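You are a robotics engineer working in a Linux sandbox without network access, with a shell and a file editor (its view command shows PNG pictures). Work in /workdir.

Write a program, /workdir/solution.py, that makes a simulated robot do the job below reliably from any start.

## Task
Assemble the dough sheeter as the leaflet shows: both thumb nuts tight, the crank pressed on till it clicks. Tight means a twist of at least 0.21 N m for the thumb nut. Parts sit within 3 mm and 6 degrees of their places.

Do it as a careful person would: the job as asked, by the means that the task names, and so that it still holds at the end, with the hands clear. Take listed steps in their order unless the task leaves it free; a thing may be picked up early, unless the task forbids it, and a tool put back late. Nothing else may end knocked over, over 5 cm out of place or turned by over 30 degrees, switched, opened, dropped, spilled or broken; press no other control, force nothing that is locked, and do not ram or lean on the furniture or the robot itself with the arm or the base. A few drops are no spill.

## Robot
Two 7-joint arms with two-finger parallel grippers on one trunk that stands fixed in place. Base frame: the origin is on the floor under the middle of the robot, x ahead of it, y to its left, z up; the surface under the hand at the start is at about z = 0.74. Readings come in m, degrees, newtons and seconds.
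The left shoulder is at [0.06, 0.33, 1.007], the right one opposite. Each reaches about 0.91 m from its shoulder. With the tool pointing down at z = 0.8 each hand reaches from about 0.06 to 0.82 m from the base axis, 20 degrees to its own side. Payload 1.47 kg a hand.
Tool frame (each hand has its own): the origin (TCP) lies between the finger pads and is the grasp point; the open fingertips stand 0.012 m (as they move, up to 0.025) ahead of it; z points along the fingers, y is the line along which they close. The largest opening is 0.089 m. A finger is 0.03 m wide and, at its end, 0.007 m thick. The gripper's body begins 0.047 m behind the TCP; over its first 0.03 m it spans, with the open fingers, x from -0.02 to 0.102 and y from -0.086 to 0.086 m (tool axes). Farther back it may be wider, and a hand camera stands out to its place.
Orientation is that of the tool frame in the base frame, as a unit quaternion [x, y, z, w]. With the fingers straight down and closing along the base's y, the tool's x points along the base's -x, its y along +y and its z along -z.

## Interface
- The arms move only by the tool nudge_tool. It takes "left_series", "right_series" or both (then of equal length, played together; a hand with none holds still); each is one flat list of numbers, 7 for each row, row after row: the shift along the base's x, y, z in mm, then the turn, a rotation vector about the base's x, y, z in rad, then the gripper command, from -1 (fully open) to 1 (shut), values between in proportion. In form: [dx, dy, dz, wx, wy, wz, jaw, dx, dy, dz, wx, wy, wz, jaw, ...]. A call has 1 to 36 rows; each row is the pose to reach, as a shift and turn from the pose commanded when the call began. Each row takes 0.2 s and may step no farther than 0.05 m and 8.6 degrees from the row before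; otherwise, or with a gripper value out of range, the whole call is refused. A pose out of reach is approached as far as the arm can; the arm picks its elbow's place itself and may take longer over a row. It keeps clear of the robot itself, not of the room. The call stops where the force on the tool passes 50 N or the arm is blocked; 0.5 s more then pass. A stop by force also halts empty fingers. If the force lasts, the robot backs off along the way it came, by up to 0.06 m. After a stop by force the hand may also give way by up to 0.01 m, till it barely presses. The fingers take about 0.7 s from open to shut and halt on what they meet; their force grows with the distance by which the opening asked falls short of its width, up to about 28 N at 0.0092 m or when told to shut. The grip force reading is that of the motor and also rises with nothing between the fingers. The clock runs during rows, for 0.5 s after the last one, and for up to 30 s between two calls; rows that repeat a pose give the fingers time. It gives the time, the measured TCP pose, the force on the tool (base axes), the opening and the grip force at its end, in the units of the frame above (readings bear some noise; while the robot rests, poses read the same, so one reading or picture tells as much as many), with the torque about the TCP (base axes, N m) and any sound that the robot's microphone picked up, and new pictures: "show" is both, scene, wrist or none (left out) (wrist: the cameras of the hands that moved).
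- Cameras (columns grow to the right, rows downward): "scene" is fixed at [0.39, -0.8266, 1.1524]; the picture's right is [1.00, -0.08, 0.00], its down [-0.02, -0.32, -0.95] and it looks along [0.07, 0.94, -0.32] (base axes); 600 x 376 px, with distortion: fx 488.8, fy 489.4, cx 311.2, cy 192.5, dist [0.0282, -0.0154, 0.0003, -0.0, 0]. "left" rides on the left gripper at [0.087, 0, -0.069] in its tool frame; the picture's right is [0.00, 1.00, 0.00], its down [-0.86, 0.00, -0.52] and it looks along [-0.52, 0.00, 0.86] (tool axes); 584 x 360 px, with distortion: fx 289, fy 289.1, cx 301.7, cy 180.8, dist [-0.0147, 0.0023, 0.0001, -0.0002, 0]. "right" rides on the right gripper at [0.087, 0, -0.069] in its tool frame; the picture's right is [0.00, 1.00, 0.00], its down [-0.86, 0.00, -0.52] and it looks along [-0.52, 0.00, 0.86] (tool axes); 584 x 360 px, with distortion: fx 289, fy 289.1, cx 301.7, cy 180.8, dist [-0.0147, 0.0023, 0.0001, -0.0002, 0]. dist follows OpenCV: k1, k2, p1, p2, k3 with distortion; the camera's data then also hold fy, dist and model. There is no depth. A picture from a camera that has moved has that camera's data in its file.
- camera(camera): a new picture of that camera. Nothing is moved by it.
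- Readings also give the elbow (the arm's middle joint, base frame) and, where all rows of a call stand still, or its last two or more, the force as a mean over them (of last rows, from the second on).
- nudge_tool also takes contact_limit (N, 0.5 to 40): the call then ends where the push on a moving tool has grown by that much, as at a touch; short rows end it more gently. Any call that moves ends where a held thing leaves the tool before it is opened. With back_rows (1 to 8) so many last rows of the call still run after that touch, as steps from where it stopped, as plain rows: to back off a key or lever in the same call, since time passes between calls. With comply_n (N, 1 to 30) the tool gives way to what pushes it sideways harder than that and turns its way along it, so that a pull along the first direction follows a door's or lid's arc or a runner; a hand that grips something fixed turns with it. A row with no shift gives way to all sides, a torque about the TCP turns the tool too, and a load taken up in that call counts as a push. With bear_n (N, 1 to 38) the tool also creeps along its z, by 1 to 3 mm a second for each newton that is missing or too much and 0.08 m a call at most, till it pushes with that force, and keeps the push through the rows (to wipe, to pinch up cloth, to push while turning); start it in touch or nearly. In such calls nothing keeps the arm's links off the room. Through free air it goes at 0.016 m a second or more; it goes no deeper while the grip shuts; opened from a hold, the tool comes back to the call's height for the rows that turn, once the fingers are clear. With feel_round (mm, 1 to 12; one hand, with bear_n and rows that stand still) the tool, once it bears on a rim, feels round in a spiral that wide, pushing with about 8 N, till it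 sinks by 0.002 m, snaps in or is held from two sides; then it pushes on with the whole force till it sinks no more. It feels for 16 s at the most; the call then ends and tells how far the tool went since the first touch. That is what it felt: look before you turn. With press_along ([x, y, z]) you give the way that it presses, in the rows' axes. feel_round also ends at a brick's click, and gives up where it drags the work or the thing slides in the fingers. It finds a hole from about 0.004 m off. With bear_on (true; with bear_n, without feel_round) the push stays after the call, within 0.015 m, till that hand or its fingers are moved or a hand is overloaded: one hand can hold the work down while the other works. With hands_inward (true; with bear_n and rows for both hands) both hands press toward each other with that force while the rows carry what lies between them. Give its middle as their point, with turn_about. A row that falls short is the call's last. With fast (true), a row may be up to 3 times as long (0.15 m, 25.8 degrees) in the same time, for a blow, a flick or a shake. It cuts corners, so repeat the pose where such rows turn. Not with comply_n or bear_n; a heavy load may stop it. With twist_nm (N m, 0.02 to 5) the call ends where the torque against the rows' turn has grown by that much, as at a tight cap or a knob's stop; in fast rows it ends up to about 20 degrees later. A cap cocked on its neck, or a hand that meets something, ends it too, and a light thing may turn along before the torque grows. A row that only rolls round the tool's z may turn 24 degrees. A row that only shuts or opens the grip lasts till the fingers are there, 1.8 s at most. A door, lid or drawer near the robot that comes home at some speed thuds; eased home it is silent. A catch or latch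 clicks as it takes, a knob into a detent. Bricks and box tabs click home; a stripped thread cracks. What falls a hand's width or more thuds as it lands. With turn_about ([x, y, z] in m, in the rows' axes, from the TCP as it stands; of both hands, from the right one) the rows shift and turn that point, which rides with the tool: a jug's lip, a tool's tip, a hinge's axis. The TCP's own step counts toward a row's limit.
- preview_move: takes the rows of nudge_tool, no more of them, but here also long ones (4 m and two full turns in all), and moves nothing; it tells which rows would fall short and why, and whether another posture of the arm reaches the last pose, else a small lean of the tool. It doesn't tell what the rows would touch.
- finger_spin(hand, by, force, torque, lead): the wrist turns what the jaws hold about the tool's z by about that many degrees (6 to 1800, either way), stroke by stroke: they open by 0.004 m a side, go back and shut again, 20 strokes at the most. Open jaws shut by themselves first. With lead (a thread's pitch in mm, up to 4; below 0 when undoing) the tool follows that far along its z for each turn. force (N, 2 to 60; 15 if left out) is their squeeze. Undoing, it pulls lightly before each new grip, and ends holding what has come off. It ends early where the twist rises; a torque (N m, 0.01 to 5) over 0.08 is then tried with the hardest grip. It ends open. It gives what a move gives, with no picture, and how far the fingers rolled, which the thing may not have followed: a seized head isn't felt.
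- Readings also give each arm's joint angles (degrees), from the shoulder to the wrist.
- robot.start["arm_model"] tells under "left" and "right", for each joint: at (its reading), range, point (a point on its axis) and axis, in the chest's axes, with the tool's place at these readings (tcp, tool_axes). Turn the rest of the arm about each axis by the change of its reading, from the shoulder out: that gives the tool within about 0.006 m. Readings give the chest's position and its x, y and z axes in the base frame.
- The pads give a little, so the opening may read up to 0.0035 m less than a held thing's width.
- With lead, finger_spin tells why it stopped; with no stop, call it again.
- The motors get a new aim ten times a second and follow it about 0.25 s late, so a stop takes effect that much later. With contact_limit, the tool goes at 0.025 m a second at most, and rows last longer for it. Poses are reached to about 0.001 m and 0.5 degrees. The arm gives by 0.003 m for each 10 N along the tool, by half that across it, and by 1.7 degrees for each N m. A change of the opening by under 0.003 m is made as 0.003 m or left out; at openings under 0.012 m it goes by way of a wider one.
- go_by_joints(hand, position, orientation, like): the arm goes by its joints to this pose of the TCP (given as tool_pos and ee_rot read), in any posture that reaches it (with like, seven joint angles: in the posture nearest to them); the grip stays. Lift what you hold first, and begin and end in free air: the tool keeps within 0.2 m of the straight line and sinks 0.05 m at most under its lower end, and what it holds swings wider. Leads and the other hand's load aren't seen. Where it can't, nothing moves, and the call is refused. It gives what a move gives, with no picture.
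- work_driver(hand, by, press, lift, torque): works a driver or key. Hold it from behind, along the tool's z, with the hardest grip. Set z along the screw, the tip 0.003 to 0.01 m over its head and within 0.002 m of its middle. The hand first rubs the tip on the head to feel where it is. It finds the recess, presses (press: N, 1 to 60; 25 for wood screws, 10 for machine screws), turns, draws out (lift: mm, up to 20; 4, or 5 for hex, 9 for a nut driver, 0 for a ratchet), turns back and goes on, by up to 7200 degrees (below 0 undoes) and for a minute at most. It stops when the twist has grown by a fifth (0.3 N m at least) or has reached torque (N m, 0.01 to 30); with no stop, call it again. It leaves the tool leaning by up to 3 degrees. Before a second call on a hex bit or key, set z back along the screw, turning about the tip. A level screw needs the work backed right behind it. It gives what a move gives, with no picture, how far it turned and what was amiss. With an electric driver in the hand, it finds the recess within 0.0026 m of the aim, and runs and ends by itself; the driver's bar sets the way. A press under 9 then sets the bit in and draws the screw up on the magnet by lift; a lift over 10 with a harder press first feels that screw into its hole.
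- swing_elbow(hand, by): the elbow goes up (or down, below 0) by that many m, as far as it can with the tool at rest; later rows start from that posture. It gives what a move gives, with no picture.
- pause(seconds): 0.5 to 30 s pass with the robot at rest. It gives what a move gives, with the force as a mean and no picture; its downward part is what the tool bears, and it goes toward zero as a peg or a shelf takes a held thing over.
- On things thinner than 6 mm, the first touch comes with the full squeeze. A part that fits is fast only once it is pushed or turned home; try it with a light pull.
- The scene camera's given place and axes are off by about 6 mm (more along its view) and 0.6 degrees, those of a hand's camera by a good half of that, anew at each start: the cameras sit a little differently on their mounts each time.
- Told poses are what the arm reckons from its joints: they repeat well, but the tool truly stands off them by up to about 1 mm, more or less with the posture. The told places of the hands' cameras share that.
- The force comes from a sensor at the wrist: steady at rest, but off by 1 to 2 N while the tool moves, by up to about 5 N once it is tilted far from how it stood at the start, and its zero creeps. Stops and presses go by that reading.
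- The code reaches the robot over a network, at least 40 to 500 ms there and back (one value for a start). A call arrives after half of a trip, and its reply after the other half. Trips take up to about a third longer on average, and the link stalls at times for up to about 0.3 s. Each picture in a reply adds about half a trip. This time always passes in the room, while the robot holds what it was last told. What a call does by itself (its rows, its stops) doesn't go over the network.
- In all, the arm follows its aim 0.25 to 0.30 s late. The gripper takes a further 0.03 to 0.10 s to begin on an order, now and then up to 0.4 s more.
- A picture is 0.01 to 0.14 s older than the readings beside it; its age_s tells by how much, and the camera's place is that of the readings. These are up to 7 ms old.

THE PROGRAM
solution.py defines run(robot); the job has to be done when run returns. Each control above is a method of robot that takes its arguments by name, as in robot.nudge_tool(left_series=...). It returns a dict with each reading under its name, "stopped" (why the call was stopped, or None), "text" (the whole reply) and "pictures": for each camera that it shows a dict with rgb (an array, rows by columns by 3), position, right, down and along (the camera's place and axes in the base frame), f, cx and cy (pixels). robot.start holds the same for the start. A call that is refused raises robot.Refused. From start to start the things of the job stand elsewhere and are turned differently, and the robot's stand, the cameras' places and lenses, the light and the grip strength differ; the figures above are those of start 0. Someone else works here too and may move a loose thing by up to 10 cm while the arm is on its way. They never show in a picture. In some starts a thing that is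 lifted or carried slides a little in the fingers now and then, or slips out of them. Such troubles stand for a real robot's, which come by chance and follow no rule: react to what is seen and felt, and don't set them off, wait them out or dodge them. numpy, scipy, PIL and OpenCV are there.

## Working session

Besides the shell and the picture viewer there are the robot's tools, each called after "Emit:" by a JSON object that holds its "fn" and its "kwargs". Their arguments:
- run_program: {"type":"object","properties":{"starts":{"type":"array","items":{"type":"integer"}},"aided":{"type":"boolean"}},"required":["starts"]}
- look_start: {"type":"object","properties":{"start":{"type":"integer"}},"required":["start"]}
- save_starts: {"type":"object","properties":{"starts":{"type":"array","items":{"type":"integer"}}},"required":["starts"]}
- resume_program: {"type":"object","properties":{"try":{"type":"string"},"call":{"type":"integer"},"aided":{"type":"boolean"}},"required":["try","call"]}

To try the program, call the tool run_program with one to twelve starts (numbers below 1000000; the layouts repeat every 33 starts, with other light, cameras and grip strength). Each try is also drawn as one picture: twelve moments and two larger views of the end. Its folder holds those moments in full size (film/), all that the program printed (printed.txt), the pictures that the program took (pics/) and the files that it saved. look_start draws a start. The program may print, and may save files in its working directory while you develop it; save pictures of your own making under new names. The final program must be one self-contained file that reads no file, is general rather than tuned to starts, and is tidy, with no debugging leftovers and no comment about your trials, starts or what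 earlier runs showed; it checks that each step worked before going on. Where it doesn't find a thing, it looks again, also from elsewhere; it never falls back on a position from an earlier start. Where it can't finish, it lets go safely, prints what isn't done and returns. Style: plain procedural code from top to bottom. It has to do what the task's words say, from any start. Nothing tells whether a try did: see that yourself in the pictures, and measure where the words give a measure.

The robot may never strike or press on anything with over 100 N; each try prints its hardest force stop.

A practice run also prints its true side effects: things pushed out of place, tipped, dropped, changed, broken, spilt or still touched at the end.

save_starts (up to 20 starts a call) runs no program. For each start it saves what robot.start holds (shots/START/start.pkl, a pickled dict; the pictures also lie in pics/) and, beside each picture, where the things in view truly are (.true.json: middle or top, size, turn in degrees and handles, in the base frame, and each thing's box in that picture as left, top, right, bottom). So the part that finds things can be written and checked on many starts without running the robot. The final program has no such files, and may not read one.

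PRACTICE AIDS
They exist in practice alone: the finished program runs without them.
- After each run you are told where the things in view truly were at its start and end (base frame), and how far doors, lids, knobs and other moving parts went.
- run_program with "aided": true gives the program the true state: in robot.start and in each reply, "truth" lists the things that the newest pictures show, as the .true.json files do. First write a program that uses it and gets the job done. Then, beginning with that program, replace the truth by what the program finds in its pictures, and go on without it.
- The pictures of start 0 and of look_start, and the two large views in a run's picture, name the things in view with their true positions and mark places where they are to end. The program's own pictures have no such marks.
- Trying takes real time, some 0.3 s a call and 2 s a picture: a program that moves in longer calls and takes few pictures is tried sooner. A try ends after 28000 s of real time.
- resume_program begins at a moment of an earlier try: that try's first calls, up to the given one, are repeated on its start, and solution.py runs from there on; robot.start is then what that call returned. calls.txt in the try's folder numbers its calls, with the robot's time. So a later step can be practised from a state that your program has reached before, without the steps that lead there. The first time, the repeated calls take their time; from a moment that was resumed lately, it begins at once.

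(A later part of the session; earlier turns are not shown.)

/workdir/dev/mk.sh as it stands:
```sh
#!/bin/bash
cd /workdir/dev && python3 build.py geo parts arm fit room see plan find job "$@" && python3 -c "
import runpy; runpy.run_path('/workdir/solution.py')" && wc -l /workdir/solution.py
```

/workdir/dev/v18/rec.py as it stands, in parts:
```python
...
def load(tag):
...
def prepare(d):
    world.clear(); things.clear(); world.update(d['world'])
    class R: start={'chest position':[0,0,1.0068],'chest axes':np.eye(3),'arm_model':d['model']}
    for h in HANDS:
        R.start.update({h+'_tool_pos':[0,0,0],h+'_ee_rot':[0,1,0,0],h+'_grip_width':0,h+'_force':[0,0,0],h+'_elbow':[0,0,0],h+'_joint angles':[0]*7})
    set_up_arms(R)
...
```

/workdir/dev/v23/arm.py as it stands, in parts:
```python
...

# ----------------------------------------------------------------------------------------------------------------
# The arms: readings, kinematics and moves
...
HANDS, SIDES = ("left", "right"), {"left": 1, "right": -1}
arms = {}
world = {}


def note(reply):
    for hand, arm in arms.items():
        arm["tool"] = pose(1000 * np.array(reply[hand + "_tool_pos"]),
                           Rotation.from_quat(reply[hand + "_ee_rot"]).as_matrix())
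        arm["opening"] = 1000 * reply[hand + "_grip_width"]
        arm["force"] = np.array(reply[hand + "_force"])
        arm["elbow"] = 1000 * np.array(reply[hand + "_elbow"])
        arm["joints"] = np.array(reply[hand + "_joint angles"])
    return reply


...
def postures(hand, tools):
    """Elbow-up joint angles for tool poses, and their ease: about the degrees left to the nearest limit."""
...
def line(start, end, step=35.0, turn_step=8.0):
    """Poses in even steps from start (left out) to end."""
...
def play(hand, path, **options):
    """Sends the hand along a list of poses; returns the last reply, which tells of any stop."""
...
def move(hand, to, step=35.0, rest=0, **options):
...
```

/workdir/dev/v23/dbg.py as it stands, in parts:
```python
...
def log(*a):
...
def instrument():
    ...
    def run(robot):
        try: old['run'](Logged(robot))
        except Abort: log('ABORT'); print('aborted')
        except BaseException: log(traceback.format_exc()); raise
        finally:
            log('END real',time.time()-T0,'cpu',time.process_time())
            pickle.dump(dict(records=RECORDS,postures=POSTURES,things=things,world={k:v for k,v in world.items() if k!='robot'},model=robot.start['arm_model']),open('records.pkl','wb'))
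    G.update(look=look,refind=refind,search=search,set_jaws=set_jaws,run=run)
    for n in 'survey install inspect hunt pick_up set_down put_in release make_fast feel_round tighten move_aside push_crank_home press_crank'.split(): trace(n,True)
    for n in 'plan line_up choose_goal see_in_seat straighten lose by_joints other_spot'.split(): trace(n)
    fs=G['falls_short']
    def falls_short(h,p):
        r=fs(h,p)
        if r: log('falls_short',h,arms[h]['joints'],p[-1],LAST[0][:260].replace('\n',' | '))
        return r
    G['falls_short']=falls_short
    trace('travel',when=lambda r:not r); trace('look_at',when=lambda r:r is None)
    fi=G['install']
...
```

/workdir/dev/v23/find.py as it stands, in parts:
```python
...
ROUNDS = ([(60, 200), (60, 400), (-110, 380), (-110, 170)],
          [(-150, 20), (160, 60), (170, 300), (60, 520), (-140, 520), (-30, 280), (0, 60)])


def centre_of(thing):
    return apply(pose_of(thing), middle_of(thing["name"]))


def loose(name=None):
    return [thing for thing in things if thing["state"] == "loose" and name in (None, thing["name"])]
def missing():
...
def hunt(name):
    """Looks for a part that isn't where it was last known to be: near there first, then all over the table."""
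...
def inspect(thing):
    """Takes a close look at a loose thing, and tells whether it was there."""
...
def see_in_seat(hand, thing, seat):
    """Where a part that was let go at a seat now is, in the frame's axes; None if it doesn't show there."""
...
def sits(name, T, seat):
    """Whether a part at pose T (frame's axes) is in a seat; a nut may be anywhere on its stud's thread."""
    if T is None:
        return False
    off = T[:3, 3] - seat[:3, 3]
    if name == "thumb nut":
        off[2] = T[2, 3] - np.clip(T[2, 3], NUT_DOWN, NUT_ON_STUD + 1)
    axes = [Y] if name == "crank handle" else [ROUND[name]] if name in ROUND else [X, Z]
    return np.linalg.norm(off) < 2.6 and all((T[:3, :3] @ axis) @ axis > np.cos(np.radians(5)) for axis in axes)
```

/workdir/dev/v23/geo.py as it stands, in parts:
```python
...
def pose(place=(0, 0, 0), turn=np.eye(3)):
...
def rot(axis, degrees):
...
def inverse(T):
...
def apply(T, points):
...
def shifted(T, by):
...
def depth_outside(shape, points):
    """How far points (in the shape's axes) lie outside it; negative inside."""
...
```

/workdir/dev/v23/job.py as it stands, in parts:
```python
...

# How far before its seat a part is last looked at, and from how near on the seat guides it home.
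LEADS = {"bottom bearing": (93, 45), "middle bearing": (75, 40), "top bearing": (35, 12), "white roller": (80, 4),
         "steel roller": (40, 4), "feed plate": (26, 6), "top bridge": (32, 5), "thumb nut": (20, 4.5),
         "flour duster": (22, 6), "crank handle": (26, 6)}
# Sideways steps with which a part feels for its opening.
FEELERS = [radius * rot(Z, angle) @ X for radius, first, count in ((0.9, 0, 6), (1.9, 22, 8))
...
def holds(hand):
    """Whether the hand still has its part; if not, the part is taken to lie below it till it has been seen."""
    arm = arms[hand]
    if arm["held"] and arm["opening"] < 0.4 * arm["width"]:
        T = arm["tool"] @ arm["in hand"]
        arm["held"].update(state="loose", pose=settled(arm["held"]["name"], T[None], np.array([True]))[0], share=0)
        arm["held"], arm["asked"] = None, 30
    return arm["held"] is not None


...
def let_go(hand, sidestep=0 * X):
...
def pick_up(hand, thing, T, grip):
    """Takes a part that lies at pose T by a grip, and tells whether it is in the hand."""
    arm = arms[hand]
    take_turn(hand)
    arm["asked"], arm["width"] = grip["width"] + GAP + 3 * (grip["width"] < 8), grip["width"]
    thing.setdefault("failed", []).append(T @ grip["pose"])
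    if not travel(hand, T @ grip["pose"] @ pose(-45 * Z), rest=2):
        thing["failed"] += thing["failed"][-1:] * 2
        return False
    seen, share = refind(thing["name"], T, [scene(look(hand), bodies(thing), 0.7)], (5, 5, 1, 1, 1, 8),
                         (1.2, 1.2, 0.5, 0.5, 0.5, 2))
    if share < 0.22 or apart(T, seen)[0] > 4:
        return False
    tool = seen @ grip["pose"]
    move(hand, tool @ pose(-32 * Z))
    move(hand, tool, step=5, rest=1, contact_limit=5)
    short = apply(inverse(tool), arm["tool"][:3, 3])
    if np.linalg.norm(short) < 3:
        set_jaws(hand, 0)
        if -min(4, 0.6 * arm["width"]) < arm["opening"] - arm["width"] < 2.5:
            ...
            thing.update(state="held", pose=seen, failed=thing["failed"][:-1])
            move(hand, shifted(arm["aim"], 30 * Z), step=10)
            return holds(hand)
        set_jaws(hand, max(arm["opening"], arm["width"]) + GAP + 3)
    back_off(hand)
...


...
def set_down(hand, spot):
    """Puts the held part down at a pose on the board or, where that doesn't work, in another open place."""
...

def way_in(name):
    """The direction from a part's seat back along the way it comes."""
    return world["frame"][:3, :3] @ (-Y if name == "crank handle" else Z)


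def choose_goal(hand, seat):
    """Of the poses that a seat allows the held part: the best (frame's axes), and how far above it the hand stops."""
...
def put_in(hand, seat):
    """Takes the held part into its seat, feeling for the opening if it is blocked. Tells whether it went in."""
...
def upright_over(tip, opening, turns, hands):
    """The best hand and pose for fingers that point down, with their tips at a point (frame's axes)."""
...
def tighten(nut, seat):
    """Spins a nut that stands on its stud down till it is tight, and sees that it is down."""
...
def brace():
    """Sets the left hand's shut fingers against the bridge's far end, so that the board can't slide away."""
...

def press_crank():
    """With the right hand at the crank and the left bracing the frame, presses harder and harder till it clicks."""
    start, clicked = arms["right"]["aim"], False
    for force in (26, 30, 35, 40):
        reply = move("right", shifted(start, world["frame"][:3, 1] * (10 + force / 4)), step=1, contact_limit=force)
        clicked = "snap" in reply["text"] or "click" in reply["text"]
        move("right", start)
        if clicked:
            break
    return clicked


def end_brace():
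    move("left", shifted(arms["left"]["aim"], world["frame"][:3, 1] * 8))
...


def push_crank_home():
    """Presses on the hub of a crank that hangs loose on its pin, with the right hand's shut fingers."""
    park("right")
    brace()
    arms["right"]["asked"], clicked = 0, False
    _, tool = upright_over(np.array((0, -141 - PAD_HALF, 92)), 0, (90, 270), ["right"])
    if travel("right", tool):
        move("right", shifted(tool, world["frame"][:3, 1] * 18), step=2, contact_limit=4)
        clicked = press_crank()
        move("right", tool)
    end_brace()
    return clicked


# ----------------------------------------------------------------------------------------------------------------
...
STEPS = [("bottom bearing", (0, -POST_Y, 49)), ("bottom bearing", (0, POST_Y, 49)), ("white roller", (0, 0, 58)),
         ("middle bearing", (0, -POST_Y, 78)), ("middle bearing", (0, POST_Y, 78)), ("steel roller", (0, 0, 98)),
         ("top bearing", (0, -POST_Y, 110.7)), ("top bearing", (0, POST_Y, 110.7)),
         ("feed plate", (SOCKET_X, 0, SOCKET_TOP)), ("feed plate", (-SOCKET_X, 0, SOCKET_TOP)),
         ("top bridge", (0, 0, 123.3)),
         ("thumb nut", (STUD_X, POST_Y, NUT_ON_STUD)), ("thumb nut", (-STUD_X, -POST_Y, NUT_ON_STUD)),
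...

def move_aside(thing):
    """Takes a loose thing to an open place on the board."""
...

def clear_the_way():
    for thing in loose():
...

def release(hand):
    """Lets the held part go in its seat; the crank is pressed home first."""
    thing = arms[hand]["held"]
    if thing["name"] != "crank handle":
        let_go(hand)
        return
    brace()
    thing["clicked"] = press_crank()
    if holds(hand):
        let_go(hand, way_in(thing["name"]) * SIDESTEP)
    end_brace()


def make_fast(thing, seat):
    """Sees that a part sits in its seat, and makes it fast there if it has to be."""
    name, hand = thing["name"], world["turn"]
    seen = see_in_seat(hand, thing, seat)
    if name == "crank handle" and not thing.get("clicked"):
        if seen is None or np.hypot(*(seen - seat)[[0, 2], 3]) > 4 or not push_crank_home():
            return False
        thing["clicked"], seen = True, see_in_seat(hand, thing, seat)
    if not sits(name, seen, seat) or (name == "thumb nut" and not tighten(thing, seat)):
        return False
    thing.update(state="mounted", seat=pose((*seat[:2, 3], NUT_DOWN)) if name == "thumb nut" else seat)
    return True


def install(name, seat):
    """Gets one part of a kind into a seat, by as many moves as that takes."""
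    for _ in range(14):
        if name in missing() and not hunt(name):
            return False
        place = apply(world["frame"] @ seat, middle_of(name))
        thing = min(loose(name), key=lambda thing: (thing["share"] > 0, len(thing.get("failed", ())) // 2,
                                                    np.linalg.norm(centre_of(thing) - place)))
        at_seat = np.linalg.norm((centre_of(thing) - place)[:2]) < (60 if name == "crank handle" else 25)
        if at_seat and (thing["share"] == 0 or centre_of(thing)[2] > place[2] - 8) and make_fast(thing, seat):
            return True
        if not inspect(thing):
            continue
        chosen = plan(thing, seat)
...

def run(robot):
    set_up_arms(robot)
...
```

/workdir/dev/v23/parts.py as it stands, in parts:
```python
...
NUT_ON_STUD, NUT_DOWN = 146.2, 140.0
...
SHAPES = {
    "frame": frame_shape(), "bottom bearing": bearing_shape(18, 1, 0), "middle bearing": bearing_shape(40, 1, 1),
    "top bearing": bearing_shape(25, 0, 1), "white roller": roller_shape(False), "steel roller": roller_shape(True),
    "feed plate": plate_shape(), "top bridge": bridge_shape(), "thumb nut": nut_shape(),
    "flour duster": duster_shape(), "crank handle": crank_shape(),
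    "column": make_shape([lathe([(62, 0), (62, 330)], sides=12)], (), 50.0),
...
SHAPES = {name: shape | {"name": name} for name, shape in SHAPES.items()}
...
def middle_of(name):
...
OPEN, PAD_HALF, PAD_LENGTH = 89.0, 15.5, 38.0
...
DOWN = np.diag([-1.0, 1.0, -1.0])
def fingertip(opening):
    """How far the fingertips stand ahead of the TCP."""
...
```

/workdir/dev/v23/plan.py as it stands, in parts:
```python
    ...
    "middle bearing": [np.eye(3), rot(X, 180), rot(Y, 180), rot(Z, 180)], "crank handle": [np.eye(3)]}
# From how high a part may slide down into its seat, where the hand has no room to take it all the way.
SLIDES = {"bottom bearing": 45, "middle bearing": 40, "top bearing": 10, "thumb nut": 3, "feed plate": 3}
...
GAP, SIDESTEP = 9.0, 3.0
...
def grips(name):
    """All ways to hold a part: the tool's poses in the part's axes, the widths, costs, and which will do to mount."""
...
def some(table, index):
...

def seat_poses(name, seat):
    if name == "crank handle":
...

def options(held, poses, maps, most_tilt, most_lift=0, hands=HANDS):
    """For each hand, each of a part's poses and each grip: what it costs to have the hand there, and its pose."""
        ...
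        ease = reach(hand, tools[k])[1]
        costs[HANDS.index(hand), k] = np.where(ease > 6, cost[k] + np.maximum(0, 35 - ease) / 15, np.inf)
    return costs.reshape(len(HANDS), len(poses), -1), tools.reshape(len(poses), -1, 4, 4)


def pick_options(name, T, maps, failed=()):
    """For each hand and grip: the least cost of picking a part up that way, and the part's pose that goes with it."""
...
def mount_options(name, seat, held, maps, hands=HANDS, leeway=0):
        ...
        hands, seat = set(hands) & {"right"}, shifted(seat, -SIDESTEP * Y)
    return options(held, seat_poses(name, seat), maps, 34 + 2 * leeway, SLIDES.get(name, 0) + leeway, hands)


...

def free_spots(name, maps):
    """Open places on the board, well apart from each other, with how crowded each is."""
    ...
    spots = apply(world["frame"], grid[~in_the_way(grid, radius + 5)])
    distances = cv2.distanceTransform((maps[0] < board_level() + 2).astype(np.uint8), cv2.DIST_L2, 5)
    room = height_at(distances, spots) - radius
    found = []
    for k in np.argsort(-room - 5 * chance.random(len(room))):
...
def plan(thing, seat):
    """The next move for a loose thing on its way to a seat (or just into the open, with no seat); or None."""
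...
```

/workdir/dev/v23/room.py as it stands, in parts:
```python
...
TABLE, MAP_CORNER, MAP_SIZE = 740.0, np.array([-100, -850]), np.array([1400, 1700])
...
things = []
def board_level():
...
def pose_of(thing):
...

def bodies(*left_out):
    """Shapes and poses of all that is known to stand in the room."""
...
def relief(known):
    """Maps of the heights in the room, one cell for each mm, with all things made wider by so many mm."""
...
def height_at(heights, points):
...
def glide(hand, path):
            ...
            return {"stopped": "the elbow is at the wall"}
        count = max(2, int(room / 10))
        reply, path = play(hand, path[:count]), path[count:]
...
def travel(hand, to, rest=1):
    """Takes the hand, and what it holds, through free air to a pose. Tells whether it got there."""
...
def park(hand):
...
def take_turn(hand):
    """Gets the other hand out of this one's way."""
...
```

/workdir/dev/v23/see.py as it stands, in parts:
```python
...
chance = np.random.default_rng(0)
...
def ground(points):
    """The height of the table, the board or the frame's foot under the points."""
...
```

```bash
cd /workdir/dev; cat > sub.py <<'E'
def sub(f,a,b):
    s=open(f).read(); assert s.count(a)==1,(f,a,s.count(a)); open(f,'w').write(s.replace(a,b))
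def between(f,a,b,new):
    s=open(f).read(); i=s.index(a); j=s.index(b,i) if b else len(s); open(f,'w').write(s[:i]+new+s[j:])
E
python3 - <<'E'
from sub import *
sub('arm.py','''        arm["joints"] = np.array(reply[hand + "_joint angles"])
    return reply''','''        arm["joints"] = np.array(reply[hand + "_joint angles"])
    world["clicked"] |= any("heard:" in words and "snap" in words for words in reply.get("text", "").splitlines())
    return reply''')
sub('arm.py','world = {}\n','world = {"clicked": False}\n')
sub('room.py','count = max(2, int(room / 10))','count = max(2, int(room / 15))')
between('job.py','def press_crank():','def end_brace():','''def press_crank():
    """With the right hand at the crank and the left bracing the frame, presses harder and harder till it clicks."""
    arm, way = arms["right"], world["frame"][:3, 1]
    for force in (22, 28, 34, 40):
        if world["clicked"]:
            break
        start = arm["aim"]
        move("right", shifted(start, way * 1.6 * force), step=1.5, contact_limit=force)
        move("right", shifted(start, way * (way @ (arm["tool"] - start)[:3, 3] - 1)))
    return world["clicked"]


''')
between('job.py','def push_crank_home():','# ------','''def push_crank_home():
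    """Presses on the hub of a crank that hangs loose on its pin, with the right hand's shut fingers."""
    park("right")
    brace()
    arms["right"]["asked"] = 0
    _, tool = upright_over(np.array((0, -141 - PAD_HALF, 92)), 0, (90, 270), ["right"])
    if travel("right", tool):
        if move("right", shifted(tool, world["frame"][:3, 1] * 22), step=2, contact_limit=4)["stopped"]:
            press_crank()
        move("right", tool)
    end_brace()


''')
between('job.py','def move_aside(thing):','def clear_the_way():','''def drag_clear(thing):
    """Sets shut fingertips on a thing that can't be gripped where it lies, and drags it toward open room."""
    chosen = plan_drag(thing)
    if not chosen:
        return
    hand, tool, way = chosen
    arm = arms[hand]
    take_turn(hand)
    arm["asked"] = 0
    if travel(hand, shifted(tool, 25 * Z)):
        move(hand, shifted(tool, -10 * Z), step=3, contact_limit=3)
        start = shifted(arm["aim"], -3 * Z)
        play(hand, [start] + line(start, shifted(start, way), 4), contact_limit=14)
        thing.update(pose=shifted(thing["pose"], (arm["tool"] - start)[:3, 3] * (1, 1, 0)), share=0.01)
        move(hand, shifted(arm["aim"], 25 * Z))


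def move_aside(thing):
    """Takes a loose thing to an open place on the board."""
    for _ in range(4):
        if not inspect(thing):
            return
        chosen = plan(thing, None)
        if not chosen:
            drag_clear(thing)
        elif pick_up(chosen["hand"], thing, chosen["pose"], chosen["grip"]):
            set_down(chosen["hand"], chosen["spot"])
            return


def make_room(thing):
    """Helps a thing for which there is no grip: by moving a neighbour, if that would do, or else the thing itself."""
    thing.setdefault("failed", []).extend([thing["pose"]] * 2)
    gaps = [(np.linalg.norm(centre_of(other) - centre_of(thing)), other) for other in loose() if other is not thing]
    gap, nearest = min(gaps, key=lambda pair: pair[0], default=(np.inf, None))
    if gap < 160 and np.isfinite(pick_options(thing["name"], thing["pose"], relief(bodies(*loose())))[0].min()):
        move_aside(nearest)
    else:
        drag_clear(thing)


''')
between('job.py','def release(hand):','def run(robot):','''def release(hand):
    """Lets the held part go in its seat. The crank is pressed home first, and drawn off again if it doesn't click."""
    arm, name = arms[hand], arms[hand]["held"]["name"]
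    if name != "crank handle":
        let_go(hand)
        return
    brace()
    stays = press_crank() or move(hand, shifted(arm["aim"], way_in(name) * 30), step=2, contact_limit=10)["stopped"]
    if holds(hand) and stays:
        let_go(hand, way_in(name) * SIDESTEP)
    end_brace()


def make_fast(thing, seat):
    """Sees that a part sits in its seat, and makes it fast there if it has to be."""
    name, hand = thing["name"], world["turn"]
    seen = see_in_seat(hand, thing, seat)
    if name == "crank handle" and not world["clicked"]:
        if seen is not None and np.hypot(*(seen - seat)[[0, 2], 3]) < 4:
            push_crank_home()
        seen = see_in_seat(hand, thing, seat) if world["clicked"] else None
    if not sits(name, seen, seat) or (name == "thumb nut" and not tighten(thing, seat)):
        return False
    thing.update(state="mounted", seat=pose((*seat[:2, 3], NUT_DOWN)) if name == "thumb nut" else seat)
    return True


def at_seat(thing, seat):
    """Whether a loose thing was last known to be about where its seat is."""
    off = centre_of(thing) - apply(world["frame"] @ seat, middle_of(thing["name"]))
    near = np.linalg.norm(off[:2]) < (60 if thing["name"] == "crank handle" else 25)
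    return near and (thing["share"] == 0 or off[2] > -8)


def install(name, seat):
    """Gets one part of a kind into a seat, by as many moves as that takes."""
    for _ in range(14):
        if name in missing() and not hunt(name):
            return False
        place = apply(world["frame"] @ seat, middle_of(name))
        thing = min(loose(name), key=lambda thing: (thing["share"] > 0, len(thing.get("failed", ())) // 2,
                                                    np.linalg.norm(centre_of(thing) - place)))
        if at_seat(thing, seat) and make_fast(thing, seat):
            return True
        if not inspect(thing) or (name == "crank handle" and world["clicked"] and at_seat(thing, seat)):
            continue
        chosen, world["clicked"] = plan(thing, seat), False
        if not chosen:
            make_room(thing)
        elif pick_up(hand := chosen["hand"], thing, chosen["pose"], chosen["grip"]):
            if chosen["spot"] is None and put_in(hand, seat):
                release(hand)
            if holds(hand):
                set_down(hand, thing["pose"] if chosen["spot"] is None else chosen["spot"])
    return False


''')
sub('job.py','''            move(hand, shifted(arm["aim"], 30 * Z), step=10)
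            return holds(hand)
''','''            stuck = move(hand, shifted(arm["aim"], 30 * Z), step=10, contact_limit=20)["stopped"]
            if holds(hand) and stuck:
                let_go(hand)
                thing["failed"].append(tool)
            return holds(hand)
''')
sub('find.py','''        off[2] = T[2, 3] - np.clip(T[2, 3], NUT_DOWN, NUT_ON_STUD + 1)
''','''        off[2] = T[2, 3] - np.clip(T[2, 3], NUT_DOWN, NUT_ON_STUD + 1)
    if name == "crank handle":
        off[1] -= np.clip(off[1], -END_PLAY, 0)
''')
sub('find.py','''    """Whether a part at pose T (frame's axes) is in a seat; a nut may be anywhere on its stud's thread."""''',
'''    """Whether a part at pose T (frame's axes) is in a seat; a nut may be anywhere on its stud's thread."""''')
sub('find.py','''def centre_of(thing):
    return apply(pose_of(thing), middle_of(thing["name"]))


''','')
sub('find.py','''(-30, 280), (0, 60)])
''','''(-30, 280), (0, 60)])
# How far the rollers, and the crank with them, can slide along their axes.
END_PLAY = 3.0
''')
sub('room.py','''def bodies(*left_out):''','''def centre_of(thing):
    return apply(pose_of(thing), middle_of(thing["name"]))


def bodies(*left_out):''')
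sub('plan.py','''def options(held, poses, maps, most_tilt, most_lift=0, hands=HANDS):''','''def options(held, poses, maps, most_tilt, most_lift=0, hands=HANDS, approach=None):''')
sub('plan.py','''        costs[HANDS.index(hand), k] = np.where(ease > 6, cost[k] + np.maximum(0, 35 - ease) / 15, np.inf)
''','''        costs[HANDS.index(hand), k] = np.where(ease > 6, cost[k] + np.maximum(0, 35 - ease) / 15, np.inf)
        if approach is not None:
            costs[HANDS.index(hand), k] += np.clip(12 - postures(hand, pose(approach) @ tools[k])[1], 0, 15) / 6
''')
sub('plan.py','''    return options(held, seat_poses(name, seat), maps, 34 + 2 * leeway, SLIDES.get(name, 0) + leeway, hands)
''','''    return options(held, seat_poses(name, seat), maps, 34 + 2 * leeway, SLIDES.get(name, 0) + leeway, hands,
                   way_in(name) * (LEADS[name][0] + 25))
''')
sub('job.py','''def way_in(name):
    """The direction from a part's seat back along the way it comes."""
    return world["frame"][:3, :3] @ (-Y if name == "crank handle" else Z)


''','')
sub('plan.py','''def seat_poses(name, seat):''','''def way_in(name):
    """The direction from a part's seat back along the way it comes."""
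    return world["frame"][:3, :3] @ (-Y if name == "crank handle" else Z)


def seat_poses(name, seat):''')
L='''# How far before its seat a part is last looked at, and from how near on the seat guides it home.
LEADS = {"bottom bearing": (93, 45), "middle bearing": (75, 40), "top bearing": (35, 12), "white roller": (80, 4),
         "steel roller": (40, 4), "feed plate": (26, 6), "top bridge": (32, 5), "thumb nut": (20, 4.5),
         "flour duster": (22, 6), "crank handle": (26, 6)}
'''
sub('job.py',L,'')
sub('plan.py','# From how high a part may slide',L+'# From how high a part may slide')
open('plan.py','a').write('''

def plan_drag(thing):
    """A hand, its pose with shut fingers on top of a thing, and a shift that takes the thing to more room; or None."""
    shape, known, shut = SHAPES[thing["name"]], bodies(thing), {"pose": np.eye(4)[None], "width": np.zeros(1)}
    maps, tops = relief(known), relief([(shape, thing["pose"])])[0]
    inner = cv2.erode(tops, np.ones((5, 5)))
    cells = chance.choice(np.argwhere(inner > tops.min()), 16)
    turns = [rot(Z, yaw) @ rot(Y, tilt) @ DOWN for yaw in range(0, 360, 30) for tilt in (-40, -20, 0, 20, 40)]
    tools = np.array([pose((*(cell + MAP_CORNER), tops[tuple(cell)]), turn)
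                      @ pose((PAD_HALF * round(1.5 * turn[2, 0]), 0, -fingertip(0))) for cell in cells for turn in turns])
    costs, tools = options(shut, tools, relief(bodies()), 63, 8)
    costs = costs[..., 0] + np.repeat((tops - inner)[tuple(cells.T)].clip(0, 6) / 3, len(turns))
    k = np.argsort(costs.min(axis=0))[:60]
    taken = maps[0] > board_level() + 2
    room = cv2.distanceTransform(np.uint8(~taken), cv2.DIST_L2, 5) - cv2.distanceTransform(np.uint8(taken), cv2.DIST_L2, 5)
    points, best, least = apply(thing["pose"], shape["edges"][::5, 0]), None, np.inf
    for way in (length * rot(Z, angle) @ X for angle in range(0, 360, 20) for length in (25, 55)):
        swept = np.vstack([points + share * way for share in (0.15, 0.4, 0.7, 1)])
        blocked = np.any([depth_outside(body, apply(inverse(T), swept)) < -2 for body, T in known], axis=0).mean()
        on_board = ground(centre_of(thing) + 1.3 * way) > board_level() - 1
        total = (costs[:, k] + 60 * blocked + 3 * (not on_board) + chance.random()
                 - height_at(room, points + way).clip(-50, 50).mean() / 6)
        for share in (0.5, 1):
            total += options(shut, pose(share * way) @ tools[k, 0], maps, 63, 2)[0][..., 0] / 4
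        if total.min() < least:
            side, n = np.unravel_index(total.argmin(), total.shape)
            best, least = (HANDS[side], tools[k[n], 0], way), total.min()
    return best
''')
E
sed -n '/^def ground/,/^def jiggled/p' see.py; awk 'length>120{print FILENAME": "FNR": "$0}' {geo,parts,arm,fit,room,see,plan,find,job}.py
```

```text
def ground(points):
    """The height of the table, the board or the frame's foot under the points."""
    if "frame" not in world:
        return np.full(points.shape[:-1], TABLE + BOARD_THICK + 3)
    x, y, _ = np.moveaxis(apply(inverse(world["frame"]), points), -1, 0)
    return board_level() + np.where((abs(x + 25) > 152) | (abs(y) > 417), -BOARD_THICK,
                                    np.where((abs(x) < 81) & (abs(y) < 104), 13.8, 0))


def settled(name, poses, flat):
    """The poses, with the flat ones put down on the ground and the others kept from sinking into it."""
    if name == "frame" and not flat.any():
        return poses
    corners = SHAPES[name]["corners"]
    corners = apply_each(poses, corners[::1 + len(corners) // 40])
    gap = (corners[..., 2] - ground(corners)).min(axis=1)
    poses = poses.copy()
    poses[:, 2, 3] -= np.where(flat, gap, np.minimum(gap + 2, 0))
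    return poses


def jiggled(poses, centre, twists):
plan.py: 230:                       @ pose((PAD_HALF * round(1.5 * turn[2, 0]), 0, -fingertip(0))) for cell in cells for turn in turns])
plan.py: 235:     room = cv2.distanceTransform(np.uint8(~taken), cv2.DIST_L2, 5) - cv2.distanceTransform(np.uint8(taken), cv2.DIST_L2, 5)
```

```bash
cd /workdir/dev; export OMP_NUM_THREADS=1 OPENBLAS_NUM_THREADS=1; python3 - <<'E'
from sub import *
sub('job.py','share=0.01)','share=0)')
sub('plan.py','''    tools = np.array([pose((*(cell + MAP_CORNER), tops[tuple(cell)]), turn)
                      @ pose((PAD_HALF * round(1.5 * turn[2, 0]), 0, -fingertip(0))) for cell in cells for turn in turns])
''','''    on_tip = [pose(turn=turn) @ pose((PAD_HALF * round(1.5 * turn[2, 0]), 0, -fingertip(0))) for turn in turns]
    tools = np.array([pose((*(cell + MAP_CORNER), tops[tuple(cell)])) @ tool for cell in cells for tool in on_tip])
''')
sub('plan.py','''    taken = maps[0] > board_level() + 2
    room = cv2.distanceTransform(np.uint8(~taken), cv2.DIST_L2, 5) - cv2.distanceTransform(np.uint8(taken), cv2.DIST_L2, 5)
    points, best''','''    room = elbow_room(maps)
    points, best''')
sub('plan.py','''def free_spots(name, maps):''','''def elbow_room(maps):
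    """A map of the distance to the nearest thing on the board; within things, less the distance to the open."""
    free = np.uint8(maps[0] < board_level() + 2)
    return cv2.distanceTransform(free, cv2.DIST_L2, 5) - cv2.distanceTransform(1 - free, cv2.DIST_L2, 5)


def free_spots(name, maps):''')
sub('plan.py','''    distances = cv2.distanceTransform((maps[0] < board_level() + 2).astype(np.uint8), cv2.DIST_L2, 5)
    room = height_at(distances, spots) - radius
''','''    room = height_at(elbow_room(maps), spots) - radius
''')
E
sed -i 's/elbow_room/open_room/g' plan.py
cat > p5.py <<'E'
from rec import *
import time
d=load('23_88'); prepare(d); things.extend(d['things'])
th=[t for t in things if t['name']=='crank handle'][0]; th['failed']=[]
for _ in range(3):
    t=time.time(); h,tool,way=plan_drag(th); T=inverse(world['frame'])@tool
    print(h,T[:3,3].round(),T[:3,2].round(2),way.round(),time.time()-t)
for name,place in STEPS:
    t=time.time(); c=mount_options(name,pose(place),some(grips(name),grips(name)['mounts']),relief(bodies(*things)))[0]; print(name,c.min(axis=(1,2)).round(1),round(time.time()-t,1))
E
python3 p5.py
```

```text
Traceback (most recent call last):
  File "/workdir/dev/p5.py", line 3, in <module>
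    d=load('23_88'); prepare(d); things.extend(d['things'])
                     ~~~~~~~^^^
  File "/workdir/dev/rec.py", line 24, in prepare
    set_up_arms(R)
    ~~~~~~~~~~~^^^
  File "/workdir/dev/arm.py", line 35, in set_up_arms
    note(robot.start)
    ~~~~^^^^^^^^^^^^^
  File "/workdir/dev/arm.py", line 20, in note
    world["clicked"] |= any("heard:" in words and "snap" in words for words in reply.get("text", "").splitlines())
    ~~~~~^^^^^^^^^^^
KeyError: 'clicked'
```

```bash
cd /workdir/dev; export OMP_NUM_THREADS=1 OPENBLAS_NUM_THREADS=1; sed -i "s/world.update(d\['world'\])/world.update(d['world']); world['clicked']=False/" rec.py; python3 p5.py
```

```text
right [  31. -164.   46.] [-0. -0. -1.] [-10. -54.   0.] 2.728956937789917
right [  34. -159.   47.] [-0. -0. -1.] [-10. -54.   0.] 2.525930404663086
right [  37. -166.   46.] [-0. -0. -1.] [-28. -48.   0.] 2.5867538452148438
bottom bearing [2.8 1.2] 2.4
bottom bearing [1.  1.4] 0.5
white roller [0.8 0. ] 1.2
middle bearing [1.4 0.3] 3.2
middle bearing [0.3 1.1] 1.3
steel roller [0.7 0. ] 2.2
top bearing [1.6 0.3] 2.3
top bearing [0.3 1.1] 0.6
feed plate [1.3 0.8] 1.1
feed plate [0. 0.] 0.2
top bridge [0.8 0.3] 1.3
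thumb nut [0.3 0.8] 7.6
thumb nut [0.8 0. ] 6.8
crank handle [inf  0.] 2.6
flour duster [0.8 0.6] 7.1
```

```bash
cd /workdir/dev; python3 - <<'E'
from sub import *
sub('dbg.py',"move_aside push_crank_home press_crank'","move_aside push_crank_home press_crank make_room drag_clear'")
sub('dbg.py',"by_joints other_spot'","by_joints other_spot plan_drag'")
E
./mk.sh dbg; cat > ../tmp/sum.sh <<'E'
#!/bin/bash
# usage: sum.sh RUN
cd /workdir/runs
for d in $(ls -d $1_start*); do echo "== $d $(tail -1 $d/log.txt | cut -c1-40) minelbow $(grep ELBOW $d/log.txt | awk '{print $NF}' | sort -n | head -1) $(cat $d/printed.txt | head -2)"
grep -E "^ *[0-9]+ +[0-9]+ install:|=pick_up False|=put_in False|=make_fast False|=inspect False|set_down:|hunt:|left the tool|move_aside:|drag_clear:|travel|look_at|leant|REFUSED n|other_spot|=press_crank|force stop|Error" $d/log.txt | awk '{w=$3; if (w=="install:") printf "\n  %s %s:",$4,$5; else printf " %s:%s",$1,(w==">>"? ($0~/leant/?"LEANT":"SLIP") : w ($4=="False"||$4=="True"?$4:""))} END {print ""}' | grep -E "False|SLIP|LEANT|hunt|drag|travel|look_at|REFUSED|other_spot|Error" | cut -c1-${2:-260}; done
E
chmod +x ../tmp/sum.sh; ../tmp/sum.sh 023 | head -20
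```

```text
2242 /workdir/solution.py
== 023_start75  737 1722 END real 1638.27 cpu 252.55 minelbow 143.14 
== 023_start76  702 1574 END real 1512.83 cpu 235.29 minelbow 123.24 
  top bearing: 298:=pick_upFalse 309:=inspectFalse 325:set_down: 348:set_down: 391:move_aside: 408:set_down:
== 023_start87  673 1640 END real 1600.73 cpu 191.52 minelbow  
  thumb nut: 451:set_down: 455:SLIP 455:travel 466:=inspectFalse 482:set_down:
== 023_start88  779 1548 END real 1491.14 cpu 178.50 minelbow 143.46 Not done: crank handle, flour duster
  white roller: 218:travel
  top bearing: 409:=pick_upFalse 421:=inspectFalse
  feed plate: 471:travel
  crank handle: 680:=press_crankFalse 697:=make_fastFalse
== 023_start89  939 1870 END real 1750.08 cpu 229.15 minelbow 148.02 aborted
  top bearing: 335:=pick_upFalse 351:=inspectFalse 373:set_down: 407:set_down:
  crank handle: 722:=press_crankTrue 739:=make_fastFalse 761:=make_fastFalse 783:=make_fastFalse 800:=make_fastFalse 817:=make_fastFalse 839:=make_fastFalse 861:=make_fastFalse 878:=make_fastFalse 895:=make_fastFalse 917:=make_fastFalse
== 023_start94  705 1632 END real 1529.24 cpu 190.14 minelbow  
  thumb nut: 460:travel 460:=pick_upFalse
  flour duster: 642:set_down: 671:SLIP 671:travel 671:=put_inFalse
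```

Emit:
{"fn": "run_program", "kwargs": {"starts": [121,91,98,84,93,96,97,82,74,77,78,79], "aided": true}}

```text
start 121: the program ran to its end; ended at 1663 s after 753 calls; force stops 0; side effects: none; picture: runs/024_start121/film.png
truly, at the start (base frame, m): bottom bearing middle [0.472, 0.107, 0.751], turned -9.0 degrees; bottom bearing middle [0.822, 0.332, 0.749], turned 176.0 degrees; middle bearing middle [0.559, 0.034, 0.772], turned 158.0 degrees; middle bearing middle [0.555, 0.444, 0.751], turned -120.0 degrees; top bearing middle [0.58, 0.133, 0.765], turned -44.0 degrees; top bearing middle [0.643, 0.355, 0.765], turned -86.0 degrees; white roller middle [0.694, 0.26, 0.779], turned 0.0 degrees; steel roller middle [0.764, 0.249, 0.779], turned 0.0 degrees; feed plate middle [0.675, -0.36, 0.772], turned -90.0 degrees; feed plate middle [0.57, -0.36, 0.772], turned -90.0 degrees; top bridge middle [0.768, -0.32, 0.77], turned -90.0 degrees; flour duster middle [0.501, -0.083, 0.78], turned -137.0 degrees; thumb nut middle [0.484, -0.021, 0.751], turned -117.0 degrees; thumb nut middle [0.569, 0.287, 0.76], turned 27.0 degrees; crank handle middle [0.553, -0.205, 0.763], turned 0.0 degrees; sheeter frame middle [0.675, -0.02, 0.825], turned -90.0 degrees
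truly, at the end (base frame, m): bottom bearing middle [0.678, -0.098, 0.801], turned -89.0 degrees; middle bearing middle [0.678, -0.097, 0.83], turned 90.0 degrees; top bearing middle [0.678, -0.097, 0.863], turned -90.0 degrees; steel roller middle [0.678, -0.022, 0.85], turned -180.0 degrees; feed plate middle [0.736, -0.012, 0.826], turned -90.0 degrees; feed plate middle [0.618, -0.012, 0.826], turned -90.0 degrees; top bridge middle [0.677, -0.012, 0.886], turned -90.0 degrees; flour duster middle [0.677, -0.011, 0.912], turned -64.0 degrees; thumb nut middle [0.697, 0.073, 0.892], turned -34.0 degrees; thumb nut middle [0.657, -0.097, 0.892], turned 40.0 degrees; crank handle middle [0.679, -0.152, 0.822], turned -10.0 degrees

start 91: the simulator could not run this start; take another

start 98: the program ran to its end; ended at 1738 s after 690 calls; force stops 0; side effects: none; picture: runs/024_start98/film.png
truly, at the start (base frame, m): bottom bearing middle [0.475, 0.102, 0.761], turned -1.0 degrees; bottom bearing middle [0.471, 0.401, 0.761], turned 175.0 degrees; middle bearing middle [0.498, 0.297, 0.772], turned -95.0 degrees; middle bearing middle [0.532, 0.358, 0.772], turned 166.0 degrees; top bearing middle [0.405, 0.175, 0.751], turned -51.0 degrees; top bearing middle [0.532, 0.482, 0.751], turned -98.0 degrees; white roller middle [0.644, 0.31, 0.779], turned 0.0 degrees; steel roller middle [0.714, 0.299, 0.779], turned 0.0 degrees; feed plate middle [0.625, -0.31, 0.772], turned -90.0 degrees; feed plate middle [0.477, -0.409, 0.758], turned 144.0 degrees; top bridge middle [0.718, -0.27, 0.77], turned -90.0 degrees; flour duster middle [0.487, -0.053, 0.78], turned -116.0 degrees; thumb nut middle [0.52, 0.188, 0.76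], turned 172.0 degrees; thumb nut middle [0.534, -0.268, 0.76], turned -101.0 degrees; crank handle middle [0.503, -0.155, 0.763], turned 0.0 degrees; sheeter frame middle [0.625, 0.03, 0.825], turned -90.0 degrees
truly, at the end (base frame, m): bottom bearing middle [0.625, -0.055, 0.801], turned -90.0 degrees; middle bearing middle [0.625, -0.055, 0.83], turned -90.0 degrees; middle bearing middle [0.625, 0.115, 0.83], turned 90.0 degrees; top bearing middle [0.625, -0.055, 0.863], turned 90.0 degrees; top bearing middle [0.625, 0.115, 0.863], turned -90.0 degrees; white roller middle [0.625, 0.029, 0.81], turned 180.0 degrees; steel roller middle [0.626, 0.02, 0.85], turned -180.0 degrees; feed plate middle [0.684, 0.03, 0.826], turned -90.0 degrees; feed plate middle [0.566, 0.031, 0.826], turned -90.0 degrees; top bridge middle [0.625, 0.03, 0.886], turned -90.0 degrees; flour duster middle [0.625, 0.029, 0.912], turned -44.0 degrees; thumb nut middle [0.646, 0.115, 0.892], turned 24.0 degrees; thumb nut middle [0.604, -0.055, 0.892], turned 145.0 degrees; crank handle middle [0.622, -0.11, 0.822], turned 180.0 degrees

start 84: the program ran to its end; ended at 1856 s after 841 calls; force stops 0; side effects: none; picture: runs/024_start84/film.png
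truly, at the start (base frame, m): bottom bearing middle [0.503, 0.083, 0.761], turned -87.0 degrees; middle bearing middle [0.296, -0.057, 0.772], turned -16.0 degrees; top bearing middle [0.365, 0.381, 0.751], turned 146.0 degrees; top bearing middle [0.395, 0.082, 0.765], turned -69.0 degrees; white roller middle [0.494, 0.21, 0.779], turned 0.0 degrees; steel roller middle [0.564, 0.199, 0.779], turned 0.0 degrees; feed plate middle [0.475, -0.41, 0.772], turned -90.0 degrees; feed plate middle [0.359, -0.483, 0.77], turned 102.0 degrees; top bridge middle [0.568, -0.37, 0.77], turned -90.0 degrees; flour duster middle [0.338, -0.14, 0.78], turned -90.0 degrees; thumb nut middle [0.417, 0.161, 0.76], turned 136.0 degrees; thumb nut middle [0.354, -0.057, 0.76], turned -96.0 degrees; crank handle middle [0.353, -0.255, 0.763], turned 0.0 degrees; sheeter frame middle [0.475, -0.07, 0.825], turned -90.0 degrees; sheeter board middle [0.45, -0.07, 0.76], turned -90.0 degrees
truly, at the end (base frame, m): bottom bearing middle [0.475, -0.155, 0.801], turned -90.0 degrees; middle bearing middle [0.476, 0.016, 0.83], turned -90.0 degrees; middle bearing middle [0.475, -0.155, 0.83], turned 90.0 degrees; top bearing middle [0.476, 0.016, 0.863], turned -90.0 degrees; top bearing middle [0.475, -0.155, 0.863], turned -90.0 degrees; white roller middle [0.475, -0.068, 0.81], turned 0.0 degrees; steel roller middle [0.475, -0.079, 0.85], turned 180.0 degrees; feed plate middle [0.534, -0.069, 0.826], turned -90.0 degrees; feed plate middle [0.416, -0.069, 0.826], turned -90.0 degrees; top bridge middle [0.475, -0.069, 0.886], turned -90.0 degrees; flour duster middle [0.476, -0.069, 0.912], turned 5.0 degrees; thumb nut middle [0.454, -0.154, 0.892], turned -166.0 degrees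; thumb nut middle [0.496, 0.016, 0.892], turned 91.0 degrees; crank handle middle [0.472, -0.209, 0.822], turned 180.0 degrees

start 93: the simulator could not run this start; take another

start 96: the simulator could not run this start; take another

start 97: the simulator could not run this start; take another

start 82: the simulator could not run this start; take another

start 74: the program ran to its end; ended at 606 s after 338 calls; force stops 0; side effects: sheeter bush1 on the floor; child tee is still touched; picture: runs/024_start74/film.png
truly, at the start (base frame, m): bottom bearing middle [0.345, 0.155, 0.761], turned -81.0 degrees; bottom bearing middle [0.282, 0.368, 0.756], turned -130.0 degrees; middle bearing middle [0.35, 0.469, 0.766], turned -146.0 degrees; middle bearing middle [0.351, 0.243, 0.772], turned -149.0 degrees; top bearing middle [0.62, 0.313, 0.753], turned -176.0 degrees; top bearing middle [0.365, 0.401, 0.765], turned -63.0 degrees; white roller middle [0.494, 0.31, 0.779], turned 0.0 degrees; steel roller middle [0.564, 0.299, 0.779], turned 0.0 degrees; feed plate middle [0.461, -0.407, 0.765], turned -89.0 degrees; feed plate middle [0.368, -0.375, 0.771], turned -82.0 degrees; top bridge middle [0.568, -0.27, 0.77], turned -90.0 degrees; flour duster middle [0.624, -0.116, 0.768], turned -108.0 degrees; thumb nut middle [0.602, 0.11, 0.76], turned 33.0 degrees; thumb nut middle [0.391, 0.295, 0.76], turned 106.0 degrees; crank handle middle [0.353, -0.155, 0.763], turned 0.0 degrees; sheeter frame middle [0.475, 0.03, 0.825], turned -90.0 degrees
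truly, at the end (base frame, m): bottom bearing middle [0.475, -0.055, 0.801], turned 90.0 degrees; middle bearing middle [0.351, 0.243, 0.772], turned -149.0 degrees; top bearing middle [0.62, 0.313, 0.753], turned -176.0 degrees; top bearing middle [0.365, 0.401, 0.765], turned -63.0 degrees; white roller middle [0.494, 0.31, 0.779], turned 0.0 degrees; steel roller middle [0.564, 0.299, 0.779], turned 0.0 degrees; feed plate middle [0.461, -0.407, 0.765], turned -89.0 degrees; feed plate middle [0.368, -0.375, 0.771], turned -82.0 degrees; top bridge middle [0.568, -0.27, 0.77], turned -90.0 degrees; flour duster middle [0.624, -0.116, 0.768], turned -108.0 degrees; thumb nut middle [0.602, 0.11, 0.76], turned 33.0 degrees; thumb nut middle [0.391, 0.295, 0.76], turned 106.0 degrees; crank handle middle [0.353, -0.155, 0.763], turned 0.0 degrees; yellow t-shirt middle [0.716, -0.775, 0.773], its own corners (two of the hem, then the upper outer ends) [[0.8, -0.772, 0.742], [0.727, -0.782, 0.742], [0.673, -0.679, 0.741], [0.775, -0.855, 0.741]], the middle of its top edge [0.633, -0.753, 0.747], 19% lying open
aborted

start 77: the program ran to its end; ended at 1647 s after 686 calls; force stops 0; side effects: none; picture: runs/024_start77/film.png
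truly, at the start (base frame, m): bottom bearing middle [0.378, 0.405, 0.761], turned -97.0 degrees; bottom bearing middle [0.316, 0.308, 0.751], turned -16.0 degrees; middle bearing middle [0.518, 0.471, 0.766], turned 30.0 degrees; middle bearing middle [0.311, 0.06, 0.751], turned -111.0 degrees; top bearing middle [0.385, 0.17, 0.765], turned 38.0 degrees; top bearing middle [0.425, 0.409, 0.765], turned -5.0 degrees; white roller middle [0.544, 0.31, 0.779], turned 0.0 degrees; steel roller middle [0.614, 0.299, 0.779], turned 0.0 degrees; feed plate middle [0.525, -0.31, 0.772], turned -90.0 degrees; feed plate middle [0.384, -0.351, 0.77], turned -44.0 degrees; top bridge middle [0.618, -0.27, 0.77], turned -90.0 degrees; flour duster middle [0.388, -0.072, 0.78], turned 119.0 degrees; thumb nut middle [0.648, -0.022, 0.76], turned 105.0 degrees; thumb nut middle [0.334, 0.004, 0.751], turned 124.0 degrees; crank handle middle [0.403, -0.155, 0.763], turned 0.0 degrees; sheeter frame middle [0.525, 0.03, 0.825], turned -90.0 degrees
truly, at the end (base frame, m): bottom bearing middle [0.525, -0.055, 0.801], turned -90.0 degrees; middle bearing middle [0.525, 0.116, 0.83], turned -90.0 degrees; middle bearing middle [0.525, -0.055, 0.83], turned -90.0 degrees; top bearing middle [0.525, -0.055, 0.863], turned -90.0 degrees; white roller middle [0.525, 0.03, 0.81], turned 0.0 degrees; steel roller middle [0.525, 0.02, 0.85], turned -180.0 degrees; feed plate middle [0.585, 0.03, 0.826], turned -90.0 degrees; feed plate middle [0.466, 0.031, 0.826], turned 90.0 degrees; top bridge middle [0.525, 0.031, 0.886], turned -90.0 degrees; flour duster middle [0.525, 0.032, 0.912], turned -162.0 degrees; thumb nut middle [0.504, -0.055, 0.892], turned -65.0 degrees;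 crank handle middle [0.523, -0.11, 0.822], turned -180.0 degrees

start 78: the simulator could not run this start; take another

start 79: the simulator could not run this start; take another
```

```bash
cd /workdir/runs; ls -d 024*; ../tmp/sum.sh 024 2>&1; n=$(grep -n "install: bottom" 024_start74/log.txt | sed -n 2p | cut -d: -f1); tail -n +$n 024_start74/log.txt | grep -v "refind frame" | cut -c1-220 | head -48
```

```text
024_start121
024_start74
024_start77
024_start78
024_start79
024_start82
024_start84
024_start91
024_start93
024_start96
024_start97
024_start98
== 024_start121  753 1663 END real 2576.48 cpu 214.43 minelbow  
== 024_start74  339  606 END real 1378.54 cpu 149.44 minelbow  aborted
  bottom bearing: 131:set_down: 133:SLIP 133:travel 145:=inspectFalse 145:hunt: 309:=pick_upFalse 319:=pick_upFalse 329:=pick_upFalse
== 024_start77  686 1647 END real 2608.22 cpu 233.15 minelbow  
== 024_start78   63  100  refind frame (63) [2.6 3.7 -4 minelbow  
== 024_start79   69  104  refind frame (69) [0.6 1.4 -0 minelbow  
== 024_start82   59   95  refind frame (59) [1.8 2.3 -6 minelbow  
== 024_start84  841 1856 END real 2749.45 cpu 268.04 minelbow 142.62 
== 024_start91   62   97  refind frame (62) [1.9 -2.8 - minelbow  
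== 024_start93   70  105  refind frame (70) [-3.2 -0.2  minelbow  
== 024_start96   61  119  refind frame (61) [4.4 -0.4 - minelbow  
== 024_start97   67   90  refind frame (67) [3.9 3.5 -0 minelbow  
== 024_start98  690 1738 END real 2675.07 cpu 224.13 minelbow  
  flour duster: 658:=pick_upFalse
 112  178 install: bottom bearing <0.0 85.0 49.0|0 0 0>
 112  178  inspect: bottom bearing<-192.2 337.6 3.8|-29 -12 135>s0.51
 122  195   search bottom bearing<-192.2 337.7 3.8|9 -23 -42>s0.59 False err[0.5 -0.3 -0.1]t24
 122  195   refind bottom bearing (118, 122) [-0.0 0.1 0.1 -0.9 0.5 0.0] 0.58 err[0.5 -0.3 -0.1]t24
 122  195  =inspect True
 122  195  plan bottom bearing<-192.2 337.7 3.8|9 -23 -42>s0.59 <0.0 85.0 49.0|0 0 0> -> (left c10.7 grip(w34 c1.5 tip[0.0 4.9 2.1] z[0.0 0.7 -0.7]) tool<-192.5 346.8 24.9|54 -147 37> spot=<-10.0 -230.0 9.0|-0 0 -90>)
 122  195  pick_up: left bottom bearing<-192.2 337.7 3.8|9 -23 -42>s0.59 <-192.2 337.7 3.8|-29 -11 135> grip(w34 c1.5 tip[0.0 4.9 2.1] z[0.0 0.7 -0.7])
 127  213   refind bottom bearing (127) [-0.7 -0.1 0.2 -0.0 -0.0 -0.4] 0.62 err[-0.2 -0.4 0.1]t24
 130  219   jaws left 0 -> 34.00 F [-0.3 0.5 -0.3]
 131  221  =pick_up True
 131  221  set_down: left <-10.0 -230.0 9.0|-0 0 -90>
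 133  223   >>  heard: thud | stopped in row 4 (left hand): the held thing left the tool left at [-192.3 340.5 105.2] F [-0.3 0.5 -0.1] w 0.00
 133  223   travel left <-22.0 -230.0 58.1|166 -0 69> -> False
 133  223  =set_down None
 133  223  inspect: bottom bearing<-191.4 331.9 4.9|-31 -11 133>s0.00
 141  236   search bottom bearing<-199.0 336.1 10.3|55 65 -63>s-0.40 False err[-199.4 421.2 -38.6]t0
 141  236   refind bottom bearing (137, 141) [-0.4 -0.3 -0.1 -0.1 -0.2 -0.5] -0.19 err[-192.1 416.7 -44.2]t0
 145  243   search bottom bearing<-239.4 325.8 5.6|3 89 4>s-0.08 False err[-239.7 410.8 -43.4]t0
 145  243   refind bottom bearing (137, 141, 145) [-0.4 -0.2 -0.2 0.1 0.1 -0.1] -0.20 err[-192.1 416.8 -44.2]t0
 145  243   lose bottom bearing<-191.4 331.9 4.9|-31 -11 133>s0.00 -> None
 145  243   find (bottom bearing) -> ()
 145  243  =inspect False
 145  243  hunt: bottom bearing
 153  255   find (bottom bearing) -> ()
 166  274   find (bottom bearing) -> ()
 182  302   find (bottom bearing) -> ()
 194  324   find (bottom bearing) -> ()
 212  358   find (bottom bearing) -> ()
 235  390   find (bottom bearing) -> ()
 260  431   find (bottom bearing) -> ()
 294  480   find (bottom bearing) -> (bottom bearing<201.2 -709.3 7.7|51 -39 47>s0.41)
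 294  480  =hunt True
 294  480  inspect: bottom bearing<201.2 -709.3 7.7|51 -39 47>s0.41
 301  500   search bottom bearing<207.5 -721.1 23.0|-32 -17 144>s0.32 False err[208.2 -635.7 -25.9]t0
 301  500   refind bottom bearing (298, 301) [-0.4 0.1 0.5 -1.3 1.3 -0.5] 0.08 err[201.5 -623.8 -40.7]t0
 305  511   search bottom bearing<189.0 -731.4 6.1|106 -34 -51>s0.30 False err[189.8 -646.0 -42.8]t0
 305  511   refind bottom bearing (298, 301, 305) [-0.2 0.3 0.9 -1.5 1.1 -0.2] 0.01 err[201.7 -623.6 -40.3]t0
 305  511  =inspect True
 305  511  plan bottom bearing<189.0 -731.4 6.1|106 -34 -51>s0.30 <0.0 85.0 49.0|0 0 0> -> (right c29.1 grip(w18 c1.2 tip[6.9 -2.9 0.0] z[0.5 -0.9 0.0]) tool<185.3 -735.3 24.9|-149 80 -24> spot=<-10.0 -220.0 11.5|69 69 6
 305  511  pick_up: right bottom bearing<189.0 -731.4 6.1|106 -34 -51>s0.30 <189.0 -731.4 6.1|106 -34 -51> grip(w18 c1.2 tip[6.9 -2.9 0.0] z[0.5 -0.9 0.0])
 309  528   refind bottom bearing (309) [-1.3 0.1 1.8 -0.0 0.1 -0.6] 0.04 err[188.5 -645.9 -41.0]t0
 309  528  =pick_up False
 309  528  inspect: bottom bearing<189.0 -731.4 6.1|106 -34 -51>s0.30
 315  538   search bottom bearing<194.5 -726.9 12.2|55 30 22>s0.40 False err[195.2 -641.5 -36.7]t0
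 315  538   refind bottom bearing (312, 315) [0.1 -0.0 0.1 0.7 -0.3 0.5] 0.13 err[189.9 -646.0 -42.7]t0
 315  538  =inspect True
 315  538  plan bottom bearing<194.5 -726.9 12.2|55 30 22>s0.40 <0.0 85.0 49.0|0 0 0> -> (right c28.1 grip(w34 c0.4 tip[0.0 -10.0 0.0] z[0.0 -1.0 0.0]) tool<193.4 -719.3 24.4|71 140 -37> spot=<-140.0 120.0 11.5|90 -0 -0>
 315  538  pick_up: right bottom bearing<194.5 -726.9 12.2|55 30 22>s0.40 <194.5 -726.9 12.2|55 30 22> grip(w34 c0.4 tip[0.0 -10.0 0.0] z[0.0 -1.0 0.0])
```

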